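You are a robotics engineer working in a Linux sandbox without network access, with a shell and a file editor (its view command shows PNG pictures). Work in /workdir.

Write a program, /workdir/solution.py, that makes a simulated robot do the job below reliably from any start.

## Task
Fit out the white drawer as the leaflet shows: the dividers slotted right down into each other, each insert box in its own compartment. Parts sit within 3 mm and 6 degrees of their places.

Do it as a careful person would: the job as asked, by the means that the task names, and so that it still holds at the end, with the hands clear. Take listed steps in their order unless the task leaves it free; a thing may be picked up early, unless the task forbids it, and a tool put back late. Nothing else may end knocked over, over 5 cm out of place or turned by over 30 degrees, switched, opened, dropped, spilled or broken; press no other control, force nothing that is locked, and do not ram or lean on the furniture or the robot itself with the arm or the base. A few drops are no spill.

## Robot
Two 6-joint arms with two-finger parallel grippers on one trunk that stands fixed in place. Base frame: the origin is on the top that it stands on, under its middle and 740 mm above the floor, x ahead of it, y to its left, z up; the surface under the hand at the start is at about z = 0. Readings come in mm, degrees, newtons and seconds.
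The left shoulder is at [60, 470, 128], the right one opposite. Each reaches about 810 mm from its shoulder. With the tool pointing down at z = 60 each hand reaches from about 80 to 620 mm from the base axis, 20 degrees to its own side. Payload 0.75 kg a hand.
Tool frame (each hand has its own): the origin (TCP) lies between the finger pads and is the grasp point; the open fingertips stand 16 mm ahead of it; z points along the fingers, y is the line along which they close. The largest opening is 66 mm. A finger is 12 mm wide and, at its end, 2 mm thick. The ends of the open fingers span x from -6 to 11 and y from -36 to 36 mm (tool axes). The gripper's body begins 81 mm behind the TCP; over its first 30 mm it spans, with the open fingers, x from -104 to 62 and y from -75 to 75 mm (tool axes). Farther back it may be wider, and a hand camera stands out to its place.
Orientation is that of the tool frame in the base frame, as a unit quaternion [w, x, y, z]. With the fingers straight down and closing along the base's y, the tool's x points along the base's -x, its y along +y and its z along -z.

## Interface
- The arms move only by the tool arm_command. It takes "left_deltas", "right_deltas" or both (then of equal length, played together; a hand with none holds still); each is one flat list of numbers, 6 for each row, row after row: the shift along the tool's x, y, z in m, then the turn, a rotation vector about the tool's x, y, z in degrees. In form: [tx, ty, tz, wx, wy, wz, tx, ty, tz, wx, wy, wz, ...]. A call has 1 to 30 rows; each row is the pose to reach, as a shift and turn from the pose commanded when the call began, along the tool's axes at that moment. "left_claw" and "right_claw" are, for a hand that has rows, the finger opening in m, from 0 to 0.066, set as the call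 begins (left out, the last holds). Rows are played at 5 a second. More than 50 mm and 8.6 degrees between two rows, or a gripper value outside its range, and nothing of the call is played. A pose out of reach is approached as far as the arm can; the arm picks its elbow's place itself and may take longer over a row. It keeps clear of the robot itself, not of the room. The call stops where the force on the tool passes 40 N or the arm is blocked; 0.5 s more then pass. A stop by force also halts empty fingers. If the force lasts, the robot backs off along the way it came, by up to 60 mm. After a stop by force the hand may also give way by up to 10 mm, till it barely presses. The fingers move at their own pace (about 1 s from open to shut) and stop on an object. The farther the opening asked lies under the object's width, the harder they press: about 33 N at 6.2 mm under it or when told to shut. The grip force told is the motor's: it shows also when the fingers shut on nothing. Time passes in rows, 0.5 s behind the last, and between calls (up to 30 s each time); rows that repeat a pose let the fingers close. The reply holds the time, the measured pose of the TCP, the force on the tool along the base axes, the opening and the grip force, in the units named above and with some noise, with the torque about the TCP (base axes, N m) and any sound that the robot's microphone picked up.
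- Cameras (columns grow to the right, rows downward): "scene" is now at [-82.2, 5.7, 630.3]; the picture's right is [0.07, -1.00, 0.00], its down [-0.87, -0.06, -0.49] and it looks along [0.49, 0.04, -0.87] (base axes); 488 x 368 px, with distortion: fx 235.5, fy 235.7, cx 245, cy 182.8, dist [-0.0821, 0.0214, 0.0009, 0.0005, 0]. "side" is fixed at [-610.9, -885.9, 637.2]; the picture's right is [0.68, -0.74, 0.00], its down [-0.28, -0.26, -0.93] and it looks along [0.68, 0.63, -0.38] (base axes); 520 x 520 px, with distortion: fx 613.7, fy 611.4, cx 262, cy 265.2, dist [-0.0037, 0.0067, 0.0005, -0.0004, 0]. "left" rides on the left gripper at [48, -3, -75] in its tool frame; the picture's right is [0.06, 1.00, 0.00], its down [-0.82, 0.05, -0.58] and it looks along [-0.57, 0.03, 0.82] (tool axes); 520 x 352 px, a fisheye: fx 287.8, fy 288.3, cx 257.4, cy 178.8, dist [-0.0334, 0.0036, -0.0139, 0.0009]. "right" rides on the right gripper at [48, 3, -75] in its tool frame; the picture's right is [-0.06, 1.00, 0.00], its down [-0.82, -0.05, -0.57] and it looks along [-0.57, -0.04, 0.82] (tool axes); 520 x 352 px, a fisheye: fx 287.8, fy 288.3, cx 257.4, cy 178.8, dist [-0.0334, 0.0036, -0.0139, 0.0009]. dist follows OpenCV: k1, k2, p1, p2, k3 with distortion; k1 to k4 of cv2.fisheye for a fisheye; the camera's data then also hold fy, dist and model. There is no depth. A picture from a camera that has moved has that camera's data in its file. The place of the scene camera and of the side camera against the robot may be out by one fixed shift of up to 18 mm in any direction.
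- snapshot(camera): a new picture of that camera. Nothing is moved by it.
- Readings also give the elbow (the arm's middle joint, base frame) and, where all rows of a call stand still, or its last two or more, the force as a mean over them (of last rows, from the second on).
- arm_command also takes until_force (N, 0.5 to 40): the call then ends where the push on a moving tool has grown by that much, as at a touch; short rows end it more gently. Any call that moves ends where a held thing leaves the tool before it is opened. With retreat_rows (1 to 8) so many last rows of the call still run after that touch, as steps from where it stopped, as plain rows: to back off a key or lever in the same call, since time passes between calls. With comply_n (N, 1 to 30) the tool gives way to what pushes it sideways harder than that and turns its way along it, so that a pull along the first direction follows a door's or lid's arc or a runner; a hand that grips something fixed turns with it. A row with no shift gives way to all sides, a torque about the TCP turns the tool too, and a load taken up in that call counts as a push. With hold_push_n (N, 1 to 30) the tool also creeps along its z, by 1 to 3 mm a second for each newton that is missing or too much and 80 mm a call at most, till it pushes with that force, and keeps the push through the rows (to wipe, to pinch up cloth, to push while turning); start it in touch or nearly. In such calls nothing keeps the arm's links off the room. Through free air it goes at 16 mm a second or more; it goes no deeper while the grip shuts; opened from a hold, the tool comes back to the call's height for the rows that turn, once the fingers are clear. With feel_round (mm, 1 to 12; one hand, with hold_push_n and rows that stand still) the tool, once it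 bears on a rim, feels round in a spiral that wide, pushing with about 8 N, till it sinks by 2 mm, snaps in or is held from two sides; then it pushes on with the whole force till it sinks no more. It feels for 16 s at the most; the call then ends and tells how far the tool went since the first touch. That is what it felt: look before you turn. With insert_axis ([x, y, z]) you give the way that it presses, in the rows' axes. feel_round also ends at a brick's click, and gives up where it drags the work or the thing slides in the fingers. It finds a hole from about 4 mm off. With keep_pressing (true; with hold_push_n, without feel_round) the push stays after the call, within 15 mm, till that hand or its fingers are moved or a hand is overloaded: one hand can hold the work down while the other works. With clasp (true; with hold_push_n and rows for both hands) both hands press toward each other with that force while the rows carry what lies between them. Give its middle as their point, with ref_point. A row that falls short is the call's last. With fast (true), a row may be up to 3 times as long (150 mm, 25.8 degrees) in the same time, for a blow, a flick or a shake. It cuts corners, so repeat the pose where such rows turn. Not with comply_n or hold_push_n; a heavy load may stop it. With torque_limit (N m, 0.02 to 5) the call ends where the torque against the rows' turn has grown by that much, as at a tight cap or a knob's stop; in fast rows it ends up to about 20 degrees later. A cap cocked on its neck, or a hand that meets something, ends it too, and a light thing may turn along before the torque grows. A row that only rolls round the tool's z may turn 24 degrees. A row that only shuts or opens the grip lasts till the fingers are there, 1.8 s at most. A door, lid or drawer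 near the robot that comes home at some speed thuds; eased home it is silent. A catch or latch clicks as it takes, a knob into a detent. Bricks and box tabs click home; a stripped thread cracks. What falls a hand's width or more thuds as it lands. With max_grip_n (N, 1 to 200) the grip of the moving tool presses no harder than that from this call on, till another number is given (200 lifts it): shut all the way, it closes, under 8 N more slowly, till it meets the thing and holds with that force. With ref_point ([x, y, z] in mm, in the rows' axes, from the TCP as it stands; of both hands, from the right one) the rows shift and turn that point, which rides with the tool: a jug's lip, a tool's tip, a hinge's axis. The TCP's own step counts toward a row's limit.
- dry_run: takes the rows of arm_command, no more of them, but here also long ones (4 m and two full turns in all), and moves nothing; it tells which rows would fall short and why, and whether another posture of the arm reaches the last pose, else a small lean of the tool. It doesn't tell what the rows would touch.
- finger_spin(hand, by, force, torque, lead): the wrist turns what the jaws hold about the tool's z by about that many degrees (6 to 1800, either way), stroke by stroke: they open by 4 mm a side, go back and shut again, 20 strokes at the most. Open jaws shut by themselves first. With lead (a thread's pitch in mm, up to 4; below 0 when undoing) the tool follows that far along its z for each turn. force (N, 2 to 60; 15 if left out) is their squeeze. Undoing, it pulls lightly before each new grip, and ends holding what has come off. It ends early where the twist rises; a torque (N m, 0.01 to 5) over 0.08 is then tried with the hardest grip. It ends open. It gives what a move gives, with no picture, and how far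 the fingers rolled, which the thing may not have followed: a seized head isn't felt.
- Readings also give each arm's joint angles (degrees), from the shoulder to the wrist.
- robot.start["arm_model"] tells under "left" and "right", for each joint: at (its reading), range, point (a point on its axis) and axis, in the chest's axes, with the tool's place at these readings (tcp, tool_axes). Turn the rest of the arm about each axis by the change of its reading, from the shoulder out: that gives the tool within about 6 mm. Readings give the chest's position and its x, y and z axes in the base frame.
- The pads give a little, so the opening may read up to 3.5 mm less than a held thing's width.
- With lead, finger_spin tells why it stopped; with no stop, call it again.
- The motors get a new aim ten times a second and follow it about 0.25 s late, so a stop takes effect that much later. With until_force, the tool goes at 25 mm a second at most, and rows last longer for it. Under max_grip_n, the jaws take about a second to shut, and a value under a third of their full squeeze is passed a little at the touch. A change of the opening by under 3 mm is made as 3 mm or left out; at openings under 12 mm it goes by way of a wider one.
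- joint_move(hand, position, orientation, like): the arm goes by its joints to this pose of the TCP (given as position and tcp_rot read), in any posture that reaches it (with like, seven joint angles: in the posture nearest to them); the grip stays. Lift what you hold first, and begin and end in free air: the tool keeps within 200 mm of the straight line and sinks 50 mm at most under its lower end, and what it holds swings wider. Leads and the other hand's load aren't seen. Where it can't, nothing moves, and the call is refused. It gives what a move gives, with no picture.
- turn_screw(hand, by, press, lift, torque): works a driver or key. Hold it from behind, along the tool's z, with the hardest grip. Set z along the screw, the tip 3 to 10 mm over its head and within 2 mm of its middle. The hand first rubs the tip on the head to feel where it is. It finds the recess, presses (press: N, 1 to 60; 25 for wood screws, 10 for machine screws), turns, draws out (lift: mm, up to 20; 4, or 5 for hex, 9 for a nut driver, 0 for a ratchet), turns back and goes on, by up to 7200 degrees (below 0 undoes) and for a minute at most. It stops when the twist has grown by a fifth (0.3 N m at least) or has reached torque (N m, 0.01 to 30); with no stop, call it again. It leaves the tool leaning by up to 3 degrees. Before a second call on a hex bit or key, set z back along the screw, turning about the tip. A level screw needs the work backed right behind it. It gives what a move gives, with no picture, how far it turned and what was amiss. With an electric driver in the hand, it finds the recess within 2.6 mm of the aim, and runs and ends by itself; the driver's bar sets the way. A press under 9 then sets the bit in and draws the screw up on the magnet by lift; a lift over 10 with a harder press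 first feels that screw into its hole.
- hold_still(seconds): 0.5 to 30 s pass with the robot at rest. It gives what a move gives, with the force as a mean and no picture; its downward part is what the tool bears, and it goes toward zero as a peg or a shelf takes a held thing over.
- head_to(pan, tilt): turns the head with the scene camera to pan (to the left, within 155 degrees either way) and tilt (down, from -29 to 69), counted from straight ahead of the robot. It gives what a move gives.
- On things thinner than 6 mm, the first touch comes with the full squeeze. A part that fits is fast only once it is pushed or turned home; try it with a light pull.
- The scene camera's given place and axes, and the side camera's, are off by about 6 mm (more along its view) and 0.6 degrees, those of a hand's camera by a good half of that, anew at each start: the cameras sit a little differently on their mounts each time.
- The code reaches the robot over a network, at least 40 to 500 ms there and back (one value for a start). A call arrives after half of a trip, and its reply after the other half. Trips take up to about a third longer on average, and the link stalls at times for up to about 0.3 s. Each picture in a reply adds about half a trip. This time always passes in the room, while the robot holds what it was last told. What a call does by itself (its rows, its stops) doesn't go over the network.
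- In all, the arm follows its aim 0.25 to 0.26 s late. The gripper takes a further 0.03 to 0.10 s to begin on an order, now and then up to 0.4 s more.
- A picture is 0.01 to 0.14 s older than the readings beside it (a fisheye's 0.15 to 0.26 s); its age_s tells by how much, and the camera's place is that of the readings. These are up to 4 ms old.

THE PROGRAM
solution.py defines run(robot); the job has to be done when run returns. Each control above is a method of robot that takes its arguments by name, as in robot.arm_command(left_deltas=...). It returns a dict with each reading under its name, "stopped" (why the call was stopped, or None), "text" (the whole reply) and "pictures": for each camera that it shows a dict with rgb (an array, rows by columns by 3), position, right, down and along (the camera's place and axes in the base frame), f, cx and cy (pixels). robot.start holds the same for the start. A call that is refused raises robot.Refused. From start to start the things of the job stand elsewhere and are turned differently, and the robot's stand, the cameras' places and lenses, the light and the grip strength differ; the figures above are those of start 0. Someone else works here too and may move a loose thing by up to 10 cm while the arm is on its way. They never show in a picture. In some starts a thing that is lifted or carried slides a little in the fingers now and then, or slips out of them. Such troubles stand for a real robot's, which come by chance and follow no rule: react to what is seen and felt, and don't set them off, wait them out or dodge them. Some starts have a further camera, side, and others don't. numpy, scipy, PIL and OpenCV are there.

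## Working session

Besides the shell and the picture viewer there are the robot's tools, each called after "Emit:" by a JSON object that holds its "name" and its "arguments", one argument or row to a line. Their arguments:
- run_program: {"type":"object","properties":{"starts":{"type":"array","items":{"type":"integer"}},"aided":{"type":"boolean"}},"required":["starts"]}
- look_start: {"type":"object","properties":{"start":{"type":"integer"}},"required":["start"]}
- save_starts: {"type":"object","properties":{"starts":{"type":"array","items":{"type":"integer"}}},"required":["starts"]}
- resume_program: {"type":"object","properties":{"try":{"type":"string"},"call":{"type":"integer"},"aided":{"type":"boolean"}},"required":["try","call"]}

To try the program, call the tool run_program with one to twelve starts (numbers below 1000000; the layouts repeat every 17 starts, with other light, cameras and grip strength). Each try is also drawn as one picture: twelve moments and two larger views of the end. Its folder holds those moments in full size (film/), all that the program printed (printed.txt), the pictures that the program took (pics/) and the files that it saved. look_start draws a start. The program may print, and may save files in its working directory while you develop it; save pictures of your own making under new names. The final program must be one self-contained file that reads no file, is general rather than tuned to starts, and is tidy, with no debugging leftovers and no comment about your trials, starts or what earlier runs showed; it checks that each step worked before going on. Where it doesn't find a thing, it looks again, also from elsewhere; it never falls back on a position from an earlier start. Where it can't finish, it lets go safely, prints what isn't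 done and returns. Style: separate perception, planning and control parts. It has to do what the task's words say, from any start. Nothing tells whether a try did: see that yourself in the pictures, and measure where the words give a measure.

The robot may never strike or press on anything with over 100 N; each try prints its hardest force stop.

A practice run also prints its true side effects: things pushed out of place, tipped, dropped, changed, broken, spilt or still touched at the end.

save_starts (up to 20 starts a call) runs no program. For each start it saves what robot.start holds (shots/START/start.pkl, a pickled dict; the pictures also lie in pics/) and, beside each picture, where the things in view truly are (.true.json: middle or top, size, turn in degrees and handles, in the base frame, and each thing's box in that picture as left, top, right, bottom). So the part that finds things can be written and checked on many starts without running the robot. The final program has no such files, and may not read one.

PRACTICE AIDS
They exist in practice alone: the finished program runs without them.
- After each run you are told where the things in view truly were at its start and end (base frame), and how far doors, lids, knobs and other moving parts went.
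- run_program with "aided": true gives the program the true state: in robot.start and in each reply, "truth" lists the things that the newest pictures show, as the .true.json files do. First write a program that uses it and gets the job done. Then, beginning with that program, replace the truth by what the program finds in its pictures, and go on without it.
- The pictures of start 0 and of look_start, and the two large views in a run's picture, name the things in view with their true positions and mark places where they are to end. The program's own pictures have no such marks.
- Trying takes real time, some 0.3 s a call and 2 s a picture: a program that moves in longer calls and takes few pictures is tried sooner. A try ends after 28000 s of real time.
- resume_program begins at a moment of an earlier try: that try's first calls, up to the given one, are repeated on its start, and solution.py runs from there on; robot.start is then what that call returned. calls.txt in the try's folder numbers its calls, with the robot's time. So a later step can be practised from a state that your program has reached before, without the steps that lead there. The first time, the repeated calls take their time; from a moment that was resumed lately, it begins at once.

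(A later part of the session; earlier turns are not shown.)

View /workdir/runs/031_start1018/film.png

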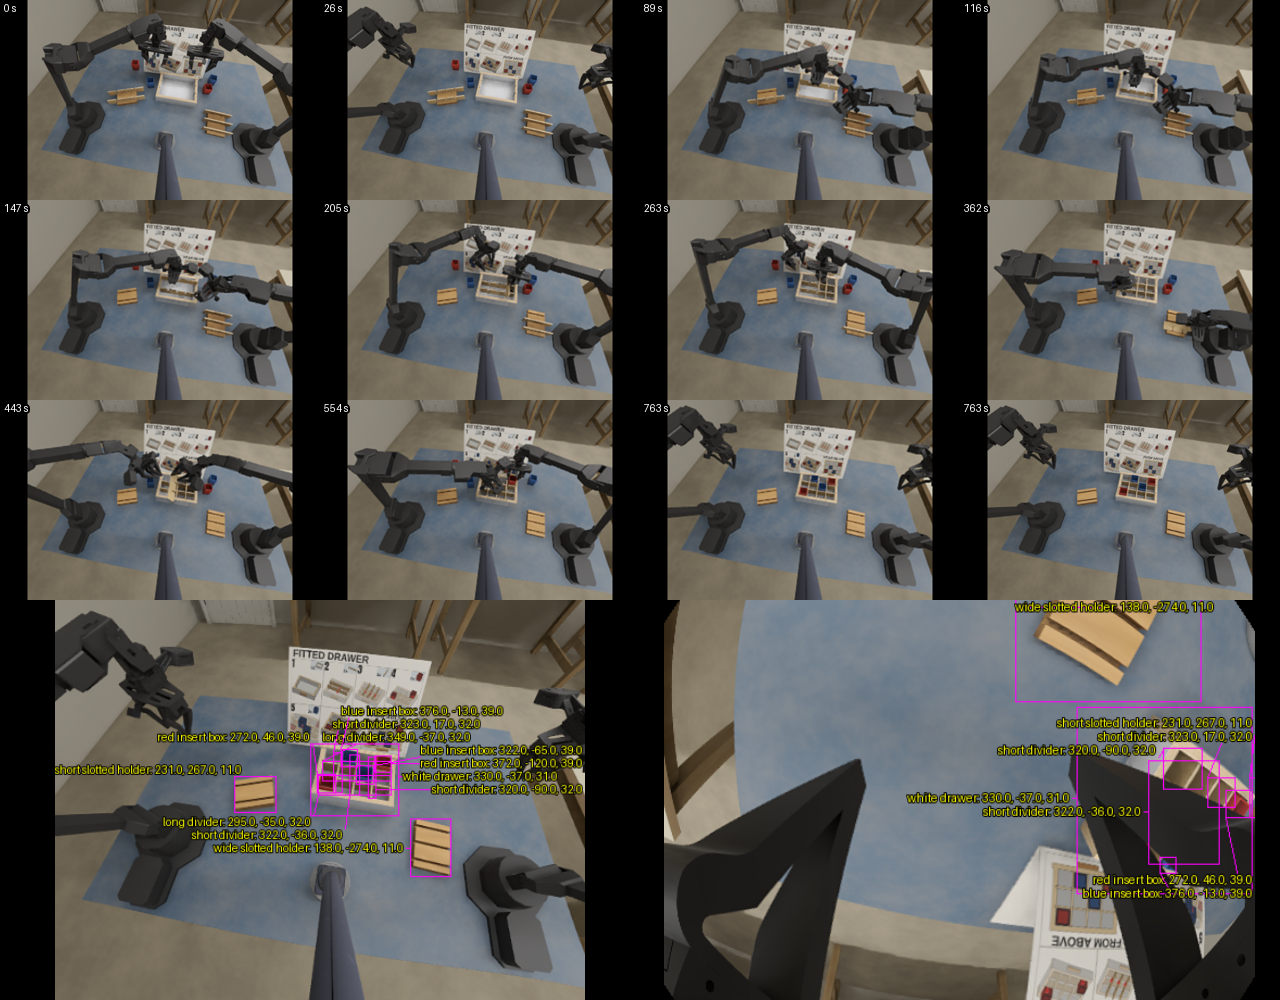

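```bash
cd /workdir && wc -l src/*.py && cat src/j*.py
```

```text
   148 src/a_geom.py
    58 src/b_picture.py
   218 src/c_shapes.py
   323 src/d_fit.py
   108 src/e_hand.py
   302 src/f_survey.py
   238 src/g_world.py
   309 src/h_plan.py
   163 src/i_arm.py
   482 src/j_job.py
  2349 total


# ======================================================================
# Control: the robot as a whole
# ======================================================================

class Worker:
    """Both arms and the cameras."""

    SECTORS = [(330, 0), (250, 280), (250, -280), (450, 300), (450, -300)]

    def __init__(self, robot):
        self.robot, self.world = robot, World(robot.start)
        self.arms = {name: Arm(robot, self.world, name) for name in HANDS}

    def other(self, arm):
        return self.arms[HANDS[1 - HANDS.index(arm.name)]]

    def picture(self, camera):
        return Picture(self.robot.snapshot(camera=camera)["pictures"][camera])

    def view(self, camera):
        return self.world.view(camera, self.picture(camera))

    def look(self, cameras, focus):
        world, views = self.world, [self.view(camera) for camera in cameras]
        seen = world.track(views, focus) or "scene" not in cameras and world.track(views + [self.view("scene")], focus)
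        if focus.fallen and world.realign(views[0], focus):
            raise Trouble(f"the {focus.title} lies otherwise than it seemed")
        if not seen:
            world.miss(focus)
            raise Trouble(f"the {focus.title} is not seen where it should be")
        return views

    def park(self, arm):
        if np.abs(arm.hand.joints - parking(arm.hand)).max() > 0.15:
            arm.travel(parking(arm.hand))

    def park_both(self):
        for arm in sorted(self.arms.values(), key=lambda arm: route(self.world, arm.hand, parking(arm.hand)) is None):
            self.park(arm)

    def go(self, arm, tools, claw=None):
        """Takes an arm to the first of some tool poses, and the other arm out of the way of them all."""
        postures = [arm.reach(tool) for tool in tools]
        busy = np.vstack([group for joints in postures for group in arm_balls(arm.hand.chain, joints, WIDEST)])
        crowded = distance_between(busy, np.vstack(self.world.balls(self.other(arm).hand))) < 50
        if crowded or route(self.world, arm.hand, postures[0]) is None:
            self.park(self.other(arm))
        arm.travel(postures[0], claw)
        return busy

    def calibrate(self, arm):
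        """Finds how a hand's camera sits, from its fingers at several openings and before two backgrounds."""
        def shot(opening):
            arm.grip(opening)
            return self.picture(arm.name), arm.hand.opening

        shots = [shot(50), shot(12)]
        self.park(arm)
        shots += [shot(28), shot(WIDEST)]
        if not self.world.mount_camera(arm.hand, shots):
            raise Trouble(f"the {arm.name} camera does not show its fingers")

    def look_over(self, place, along=X):
        """The view of a place from the nearer hand's camera, or None; the hand gets its bearings from it."""
        world, arm = self.world, self.arms["left" if place[1] > 0 else "right"]
        self.park(self.other(arm))
        lookout = plan_lookout(world, arm.hand, (*place[:2], 30), along, np.vstack(world.balls(self.other(arm).hand)))
        if lookout is None:
            return None
        arm.travel(lookout, claw=None if world.riders(arm.hand) else WIDEST)
        view = self.view(arm.name)
        landmarks = [thing for thing in world.things if thing.parent is None]
        landmarks.sort(key=lambda thing: np.linalg.norm(thing.middle[:2] - place[:2]) + 150 * (thing.kind in PARTS))
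        any(world.track([view], landmark) for landmark in landmarks[:3])
        return view

    def close_views(self, places):
        """Views of the given places, each from two sides, and then of the whole table."""
        likely = itertools.product(filter(in_reach, places), (X, Y))
        for place, along in [*likely, *itertools.product(self.SECTORS, [X])]:
            view = self.look_over(place, along)
            if view:
                yield view

    def inspect(self, views):
        gone = self.world.inspect(views)
        if gone:
            raise Trouble(f"the {gone[0].title} is not seen where it should be")

    def inspect_drawer(self):
        """Looks into the drawer with each hand."""
        for side in (-1, 1):
            view = self.look_over((self.world.drawer.middle[0], side * 120))
            if view:
                self.inspect([view])

    def seek(self, thing, overview):
        """Looks for a thing from close by. One that can't have fallen counts as unmoved unless it is seen elsewhere."""
        world, is_part = self.world, thing.kind in PARTS
        places = ([world.guess(overview, thing)] if is_part else []) + [thing.middle] * (thing in world.met)
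        found = any(world.search([view, overview], thing, fallen=is_part) for view in self.close_views(places))
        if not found and not is_part and thing in world.met:
            world.admit(thing)

    def survey(self):
        """Finds all things and the plan: in the overview where it can, else from close by."""
        world = self.world
        self.park_both()
        overview = self.view("scene")
        world.take_stock(overview)
        for thing in world.wanted():
            if thing.kind not in PARTS or thing not in world.met:
                world.search([overview], thing)
        for thing in world.wanted():
            self.seek(thing, overview)
        if world.leaflet in world.things and not world.read_leaflet(overview):
            any(map(world.read_leaflet, self.close_views([apply(world.leaflet.world, PLAN_CENTRE - 60 * Y)])))
        if world.drawer in world.missing or world.plan is None:
            raise Trouble("the drawer or the leaflet's plan is not found")

    def recover(self):
        """After a trouble: finds out what the hands still hold, and draws them out of tight places."""
        world = self.world
        for arm in sorted(self.arms.values(), key=lambda arm: len(world.riders(arm.hand))):
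            hand = arm.hand
            world.belief.loosen(hand, world.JOINT_DRIFT)
            for part in world.riders(hand):
                if not Handling(self, hand, part, inverse(part.local)).pinch():
                    world.lose(part)
            if not world.riders(hand):
                arm.let_go(LET_GO_ROOM)
            for _ in range(3):
                if clearance(world, hand, hand.joints) < 20:
                    arm.glide((above if world.riders(hand) else backed)(hand.world, 30), pace=7, free=False)

    def put_down(self, seats=()):
        """Sets whatever the hands hold down on the table, handy for the given seats."""
        for hand in self.world.hands.values():
            for part in self.world.riders(hand):
                Handling(self, hand, part, inverse(part.local)).put_down(seats)


# ======================================================================
# Control: handling and fitting one part
# ======================================================================

class Handling:
    """One hand with one part."""

    def __init__(self, worker, hand, part, grip):
        self.worker, self.world, self.arm = worker, worker.world, worker.arms[hand.name]
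        self.hand, self.part, self.grip = hand, part, grip
        self.eyes = [hand.name]

    def watch(self, touched=False):
        """Sees how the part lies in the fingers."""
        self.world.shake(self.part, *((0.5, 3.0) if touched else (0.2, 0.4)))
        if touched:
            self.world.shake(self.world.drawer, 0.7, 0.3)
            self.world.belief.loosen(self.hand, self.world.JOINT_DRIFT * 0.3)
        self.worker.look(self.eyes, self.part)
        note('  at' if hasattr(self, 'seat') else '  held', *([np.array(self.heights()), offset(pose(), self.spot) * _D6] if hasattr(self, 'seat') else []), 'F', self.hand.force, 'grip', offset(self.grip @ FINGERTIPS, inverse(self.part.local) @ FINGERTIPS) * _D6)

    def pinch(self):
        """Shuts the fingers and tells whether the part is between them."""
        self.arm.grip(0, max_grip_n=BOX_SQUEEZE if self.part.kind in BOXES else 200)
        note('  width', self.hand.opening)
        return abs(self.hand.opening + 1.5 - thickness(self.part, self.grip)) < 3

    def grasp(self):
        """Guides the open fingers round the part and shuts them on it."""
        hand, part, grip = self.hand, self.part, self.grip
        self.world.failed_grips.append(part.world @ grip)        # until it has worked
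        for away in (34, 0):
            for _ in range(3):
                self.arm.glide(backed(part.world @ grip, away), pace=5 + away / 5, free=away > 0 or not part.fallen)
                self.worker.look(self.eyes, part)
                miss = offset(backed(part.world @ grip, away) @ FINGERTIPS, hand.world @ FINGERTIPS)
                note('  approach', away, miss * _D6)
                if np.all(np.abs(miss) < spread(np.add((2.5, 1.3, 2), away / 15), 2)):
                    break
        if not self.pinch():
            raise Trouble(f"the fingers missed the {part.title}")
        self.world.failed_grips.pop()
        part.attach(hand)
        tips = grip @ FINGERTIPS
        tips = nudge(tips, offset(tips, inverse(part.local) @ FINGERTIPS) * IN_GRIP)
        part.local = FINGERTIPS @ inverse(tips)
        self.world.belief.reset(part, spread((1, 0.3, 1), (1.5, 2, 0.5)), tips)

    def take(self):
        """Takes the part from where it stands, or from the other hand, into free air."""
        arm, hand, part, grip, source = self.arm, self.hand, self.part, self.grip, self.part.parent
        if source is hand:
            return self.watch()
        opening, tools = opening_for(part, grip, TAKE_ROOM), [backed(part.world @ grip, away) for away in (85, 0)]
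        if isinstance(source, Hand):
            arm.travel(arm.reach(tools[0]), opening)
        else:
            self.worker.go(arm, tools, opening)
        self.worker.look(self.eyes, part)
        self.grasp()
        if isinstance(source, Hand):
            giver = self.worker.other(arm)
            giver.let_go(TAKE_ROOM)
            giver.glide(backed(source.world, 80), pace=8, free=False)
        else:
            arm.glide(above(hand.world, 30), pace=6, free=False)
            arm.glide(above(hand.world, 65))
        return self.watch()

    def withdraw(self):
        self.arm.glide(backed(self.hand.world, 35), pace=7, free=False)
        self.arm.glide(backed(self.hand.world, 40))

    def put_down(self, seats):
        tool = plan_rest(self.world, self.hand, self.part, seats)
        note('=== REST', self.part.kind, self.hand.name)
        if tool is None:
            raise Trouble(f"there is no room to put the {self.part.title} down")
        self.worker.go(self.arm, [above(tool, 90), tool])
        self.arm.glide(tool, pace=6, free=False)
        self.arm.let_go(WIDEST)
        self.world.lose(self.part)
        self.withdraw()


class Fitting(Handling):
    """Brings one part to its seat in the drawer."""

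    def __init__(self, worker, hand, part, grip, seat):
        super().__init__(worker, hand, part, grip)
        self.seat = seat

    def run(self):
        note('=== FIT', self.part.kind, self.hand.name, 'grip', (self.grip @ FINGERTIPS)[:3, 3], 180 - tilt_of(self.grip), 'seat', self.seat[:2, 3], yaw_of(self.seat))
        self.take()
        self.bring()
        for _ in range(4):
            self.enter()
            if self.sink():
                return self.release()
            self.move(above(pose(), 62), pace=6)
            self.watch(touched=True)
        raise Trouble(f"the {self.part.title} does not go in")

    def tool(self, spot):
        """The tool pose that puts the held part at a spot, which is given from its seat."""
        return self.world.drawer.world @ self.seat @ spot @ inverse(self.part.local)

    @property
    def spot(self):
        return inverse(self.world.drawer.world @ self.seat) @ self.part.world

    def heights(self):
        """The lowest and the highest corner of the part's foot over its seat."""
        corners = self.part.shape.corners
        z = apply(self.spot, corners[corners[:, 2] == 0])[:, 2]
        return z.min(), z.max()

    def move(self, spot, pace):
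        self.arm.glide(self.tool(spot), pace, free=False)

    def bring(self):
        """Holds the part over its seat, with the other hand's camera looking on."""
        helper, drawer = self.worker.other(self.arm), self.world.drawer
        tools = [self.tool(spot) for spot in (above(pose(), 80), *self.entry()[::4], pose())]
        busy = self.worker.go(self.arm, tools + [backed(tools[-1], 80)])
        self.watch()
        self.worker.look(self.eyes, drawer)
        mouth = apply(drawer.world @ self.seat, 50 * Z)
        lookout = plan_lookout(self.world, helper.hand, mouth, drawer.world[:3, 0], busy)
        note('  lookout', lookout)
        if lookout is not None:
            helper.travel(lookout, claw=WIDEST)
            self.worker.look([helper.name], drawer)
        self.eyes = [self.hand.name, "scene" if lookout is None else helper.name]
        self.watch(touched=True)
        self.part.fallen = False

    def line_up(self, spot, leeway):
        def miss():
            return np.linalg.norm(offset(spot, self.spot) / leeway)

        for patience in (1.6, 1.9, 2.2):
            for _ in range(3):
                if np.any(np.greater(gap(spot, self.spot), (4, 2))):
                    self.arm.glide(self.tool(spot), pace=5)
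                else:
                    self.arm.inch(self.part.world, self.tool(spot) @ self.part.local, leeway)
                note('   inch', offset(spot, self.spot) * _D6, miss())
                if miss() < 1.3:
                    break
            self.watch()
            if miss() < patience:
                break
        note('  lined up', offset(spot, self.spot) * _D6, miss())

    def enter(self):
        first, *rest = self.entry()
        self.line_up(first, self.leeway())
        self.arm.trace([self.tool(spot) for spot in rest], free=False)
        self.watch(touched=True)

    def release(self):
        """Lets go, draws back and sees where the part has come to rest."""
        part = self.part
        self.arm.let_go(LET_GO_ROOM)
        part.attach(self.world.drawer)
        part.local = self.seat @ on_table(*np.clip([*self.spot[:2, 3], yaw_of(self.spot)], -0.5, 0.5))
        self.world.belief.reset(part, spread(0.7, 0.7))
        self.withdraw()
        self.worker.inspect(self.worker.look(self.eyes, part))
        note('  RELEASED', np.array(self.heights()), offset(pose(), self.spot) * _D6)


class BoxFitting(Fitting):
    def entry(self):
        return [above(pose(), height) for height in np.linspace(60, 40, 7)]

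    def leeway(self):
        return spread((1.1, 1.1, 3), (2, 2, 1.5))

    def sink(self):
        for _ in range(6):
            before, lowest = self.heights()[1], finger_lift(self.world, self.tool(pose()))
            self.move(above(pose(), before - 6 if before > 43 else max(before - 22, lowest)), pace=4)
            self.watch(touched=True)
            if not lowest + 3 < self.heights()[1] < before - 1:
                break
        if self.heights()[1] > lowest + 8:
            return False
        self.centre(lowest)
        return True

    def centre(self, height):
        middle = pose(Z * BOX_HEIGHT / 2)
        for _ in range(3):
            if off_centre(self.world, self.part, self.seat) > 1.1:
                goal = self.tool(above(pose(), height)) @ self.part.local
                self.arm.inch(self.part.world @ middle, goal @ middle, spread((0.7, 0.7, 1.5), 2), free=False)
                self.watch()

    def release(self):
        """A box that lands well off the middle of its compartment is taken by the rim and set down again."""
        super().release()
        for _ in range(3):
            if off_centre(self.world, self.part, self.seat) > TOLERANCE - 1:
                self.grip = above(self.grip, finger_lift(self.world, self.part.world @ self.grip))
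                note('! adjust', off_centre(self.world, self.part, self.seat), (self.grip @ FINGERTIPS)[2, 3])
                self.arm.grip(WIDEST)
                self.grasp()
                self.move(above(pose(), 3), pace=3)
                self.watch(touched=True)
                self.centre(3)
                super().release()


class DividerFitting(Fitting):
    def entry(self):
        """Leaning, the board sets its low edge on the slots' rims, slides till that catches, and stands up.

        Each key gives that edge's x, y and z, the lean, and the rows it takes to get there.
        """
        side = np.sign(apply(inverse(self.world.drawer.world @ self.seat), self.hand.chain.shoulder)[1])
        if self.part.kind == "long":
            keys = [(0, 0, 56, 12, 0), (0, 0, 45, 12, 6), (0, 5, 43, 12, 6), (0, 3.5, 40, 0, 8)]
        else:
            keys = [(-2, 0, 58, 12, 0), (-2, 0, 48, 12, 5), (1.5, 0, 46, 12, 4), (0, 0, 41, 12, 4), (0, 5.5, 39, 12, 6),
                    (0, 3.5, 37, 0, 8)]
        front = -np.sign(self.seat[1, 0])
        path = [keys[0]] + [key for a, b in zip(keys, keys[1:]) for key in np.linspace(a, b, b[-1] + 1)[1:]]
        return [pose((front * x, side * y, z)) @ turn(X, -side * lean) @ pose(-side * Y * BOARD / 2)
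                for x, y, z, lean, _ in path]

    def leeway(self):
        return spread((0.7, 0.9, 2), (2, 1.2, 0.3 if self.part.kind == "long" else 0.8))

    def sink(self):
        """Lowers the board past each height at which it may catch: rims, the other boards' edges, the floor."""
        gates = (49, 0) if self.part.kind == "long" else (53, 49, 45, 22.5, 0)
        stalls, lead = 0, np.zeros(2)
        for _ in range(14):
            (low, high), level = self.heights(), self.spot[2, 3]
            if max(level, high - 1) < 1.5 + 0.7 * min(stalls, 2):
                return True
            if stalls > 3 or high > 44 and high - low > 9:
                break
            gate = max(gate for gate in gates if gate < high + 1)
            if stalls:
                lead = np.clip(lead * (stalls > 1) - self.spot[:2, 3], -3.5, 3.5)
                note('  wiggle', stalls)
                self.sway(high + 1.5, level - 5 - stalls / 2, 1.2 + 0.4 * stalls, lead)
            else:
                self.move(above(pose(), max(level - 22, min(gate, level) - 5)), pace=3)
            self.watch(touched=True)
            stalls = stalls + 1 if self.heights()[1] > high - 1.5 or abs(self.heights()[1] - gate) < 1 else 0
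        return False

    def sway(self, top, bottom, size, lead):
        """Goes down from side to side. The soft arm strays as it presses, so it is led the other way."""
        spots = []
        for t in np.linspace(0, 1, 27)[1:]:
            x, y, yaw = size * np.sin(np.pi * t * np.array([6, 8, 3])) * (1, 0.8, 0.3) + np.append(lead * t, 0)
            spots.append(on_table(x, y, yaw, top + (bottom - top) * t))
        self.arm.trace([self.tool(spot) for spot in spots], free=False)


# ======================================================================
# The job
# ======================================================================

def fit_next(worker, kind, parts, seats):
    """Fits one of the parts of a step; one that is in a hand, or in the way, goes first."""
    world = worker.world
    held = [part for part in world.things if part not in world.standing()]
    if not set(held) <= set(parts):
        worker.put_down()
        raise Trouble("an earlier step has come undone")
    if len(parts) < len(seats):
        raise Trouble(f"a {title_of(kind)} is not found")
    parts = held or [part for part in parts if obstructs(world, part)] or parts
    transfer = plan_transfer(world, parts, seats)
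    if transfer is None:
        handover = plan_handover(world, parts, seats)
        if handover is None:
            for _, hand, grip in holds(world, parts[0], ROLLS)[:1]:
                Handling(worker, hand, parts[0], grip).take()
            worker.put_down(seats)
            world.miss(parts[0])
            raise Trouble(f"a {title_of(kind)} could not be fitted from where it lay")
        (giver, hold, meeting), transfer = handover
        note('=== HANDOVER', kind, giver.name, (hold @ FINGERTIPS)[:3, 3], hold[:3, 2])
        giving = Handling(worker, giver, transfer[1], hold)
        giving.take()
        worker.go(giving.arm, [meeting @ inverse(giving.part.local)])
        giving.watch()
    (BoxFitting if kind in BOXES else DividerFitting)(worker, *transfer).run()


def work(worker):
    """Goes through the leaflet's steps, from wherever the job stands."""
    world = worker.world
    for arm in worker.arms.values():
        if arm.name not in world.cameras:
            worker.calibrate(arm)
    worker.survey()
    worker.inspect_drawer()
    for _ in range(len(world.of_kind(*PARTS)) + 2):
        if work_left(world):
            fit_next(worker, *work_left(world)[0])
    worker.inspect_drawer()
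    worker.survey()
    if work_left(world):
        raise Trouble("not every part sits right down")


def attempt(*steps):
    """Runs steps in turn and tells whether they all worked."""
    try:
        for step in steps:
            step()
    except (Trouble, np.linalg.LinAlgError) as trouble:
        note('TROUBLE', trouble)
        print("Trouble:", trouble)
        return False
    return True


def run(robot):
    worker = Worker(robot)
    world = worker.world
    if attempt(lambda: work(worker)) or any(attempt(worker.recover, lambda: work(worker)) for _ in range(10)):
        print("The drawer is fitted out.")
        return
    any(attempt(worker.recover, worker.put_down, worker.park_both) for _ in range(3))
    if world.drawer in world.missing or world.plan is None:
        print("Not done: the drawer or the leaflet's plan was not found.")
    else:
        print("Not done:", ", ".join(f"{len(seats)} x {title_of(kind)}" for kind, _, seats in work_left(world)))
```

View /workdir/runs/031_start1020/film.png

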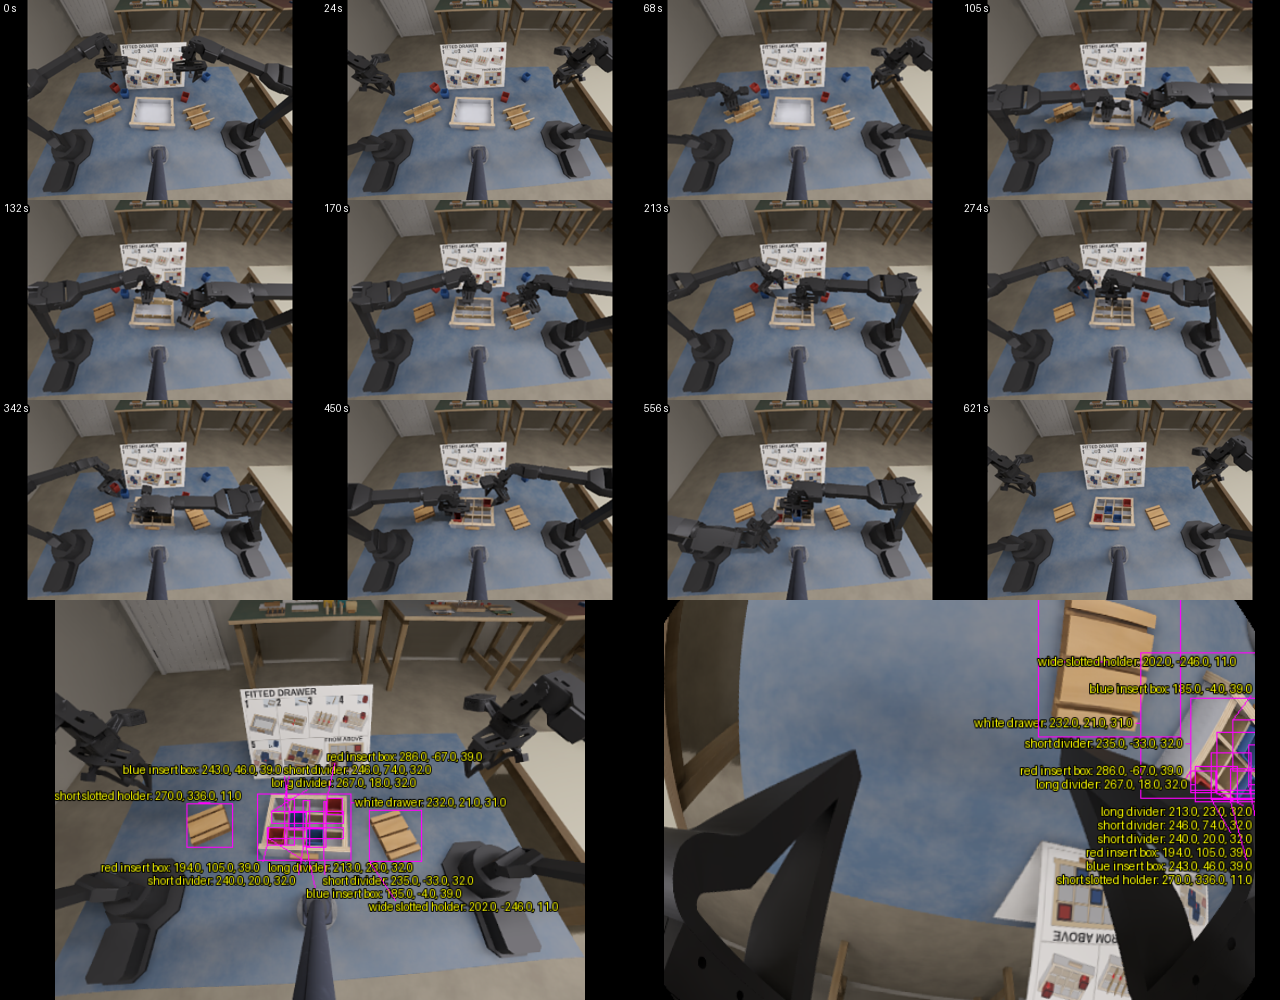

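```bash
cd /workdir && cut -c1-170 runs/031_start1020/calls.txt | tail -150; ls runs/031_start1020/pics | tail -20; ls dev
```

```text
247 399.4 s snapshot
248 401.6 s arm_command
249 401.7 s snapshot
250 401.8 s snapshot
251 403.8 s arm_command
252 406.2 s arm_command
253 408.2 s arm_command
254 408.2 s snapshot
255 408.4 s snapshot
256 414.6 s arm_command
257 414.7 s snapshot
258 417.0 s arm_command
259 417.1 s snapshot
260 420.0 s arm_command
261 420.0 s snapshot
262 422.5 s arm_command
263 424.9 s arm_command
264 427.3 s arm_command
265 427.3 s snapshot
266 432.0 s arm_command
267 436.1 s arm_command
268 436.1 s snapshot
269 436.4 s snapshot
270 442.2 s arm_command
271 442.2 s snapshot
272 442.6 s snapshot
273 442.7 s snapshot
274 444.9 s arm_command
275 445.0 s snapshot
276 445.1 s snapshot
277 447.6 s arm_command
278 447.7 s snapshot
279 447.8 s snapshot
280 450.4 s arm_command
281 450.5 s snapshot
282 450.6 s snapshot
283 452.9 s arm_command
284 452.9 s snapshot
285 453.1 s snapshot
286 455.1 s arm_command
287 457.5 s arm_command
288 459.6 s arm_command
289 459.7 s snapshot
290 459.8 s snapshot
291 463.7 s arm_command
292 463.8 s snapshot
293 466.1 s arm_command
294 466.1 s snapshot
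295 469.0 s arm_command
296 469.1 s snapshot
297 471.5 s arm_command
298 473.7 s arm_command
299 476.1 s arm_command
300 476.1 s snapshot
301 481.8 s arm_command
302 487.0 s arm_command
303 487.1 s snapshot
304 487.9 s snapshot
305 494.1 s arm_command
306 494.1 s snapshot
307 494.5 s snapshot
308 494.6 s snapshot
309 497.9 s arm_command
310 497.9 s snapshot
311 498.0 s snapshot
312 501.4 s arm_command
313 501.5 s snapshot
314 501.6 s snapshot
315 505.3 s arm_command
316 505.4 s snapshot
317 505.5 s snapshot
318 507.9 s arm_command
319 508.0 s snapshot
320 508.1 s snapshot
321 510.2 s arm_command
322 512.6 s arm_command
323 514.6 s arm_command
324 514.6 s snapshot
325 514.8 s snapshot
326 520.5 s arm_command
327 520.6 s snapshot
328 522.9 s arm_command
329 523.0 s snapshot
330 525.8 s arm_command
331 525.9 s snapshot
332 528.4 s arm_command
333 530.7 s arm_command
334 533.1 s arm_command
335 533.1 s snapshot
336 538.2 s arm_command
337 544.1 s arm_command
338 544.2 s snapshot
339 544.7 s snapshot
340 550.7 s arm_command
341 550.8 s snapshot
342 551.1 s snapshot
343 551.2 s snapshot
344 554.1 s arm_command
345 554.2 s snapshot
346 554.3 s snapshot
347 556.4 s arm_command
348 556.5 s snapshot
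349 556.6 s snapshot
350 560.0 s arm_command
351 560.1 s snapshot
352 560.2 s snapshot
353 563.0 s arm_command
354 563.1 s snapshot
355 563.2 s snapshot
356 565.3 s arm_command
357 565.3 s snapshot
358 565.5 s snapshot
359 567.5 s arm_command
360 569.9 s arm_command
361 571.8 s arm_command
362 571.9 s snapshot
363 572.0 s snapshot
364 574.4 s arm_command
365 576.4 s arm_command
366 576.4 s snapshot
367 576.5 s snapshot
368 579.4 s arm_command
369 579.5 s snapshot
370 579.6 s snapshot
371 582.3 s arm_command
372 583.9 s arm_command
373 583.9 s snapshot
374 584.0 s snapshot
375 585.9 s arm_command
376 585.9 s snapshot
377 586.0 s snapshot
378 587.7 s arm_command
379 587.8 s snapshot
380 587.9 s snapshot
381 589.5 s arm_command
382 589.8 s snapshot
383 590.0 s snapshot
384 592.0 s arm_command
385 594.4 s arm_command
386 596.4 s arm_command
387 596.4 s snapshot
388 596.5 s snapshot
389 602.8 s arm_command
390 606.0 s arm_command
391 606.1 s snapshot
392 610.4 s arm_command
393 615.5 s arm_command
394 615.5 s snapshot
395 621.1 s arm_command
396 621.1 s snapshot
419_left.json
419_left.png
421_right.json
421_right.png
422_left.json
422_left.png
424_right.json
424_right.png
425_left.json
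425_left.png
429_right.json
429_right.png
430_left.json
430_left.png
433_right.json
433_right.png
436_left.json
436_left.png
439_scene.json
439_scene.png
a1.py
a2.py
a3.py
a4.py
b.sh
b1.py
b2.py
boxsearch.py
common.py
e1.py
e2.py
e3.py
e4.py
ed.py
ends.py
ends2.py
explib.py
f1.py
f2.py
final.sh
fing.py
fing2.py
flat.py
g2.py
geo.py
i1.py
joints.py
k1.py
k2.py
lag.py
lag2.py
lag3.py
lay.py
measure.py
mock.py
mont.py
mounts.pkl
p1.py
p2.py
r1.py
r2.py
replay.py
s024.py
s031.py
s1.py
s10.py
s11.py
s2.py
s3.py
s4.py
s5.py
s6.py
s7.py
s8.py
s9.py
score.py
sheet.png
stats.py
suffix.py
sum.py
t1.py
t2.py
t3.py
t4.py
t5.py
t6.py
t7.py
t8.py
tt.py
x1.py
x_adjust.py
x_drop.py
x_drop2.py
x_drop3.py
x_drop4.py
x_drop5.py
x_dry.py
x_head.py
```

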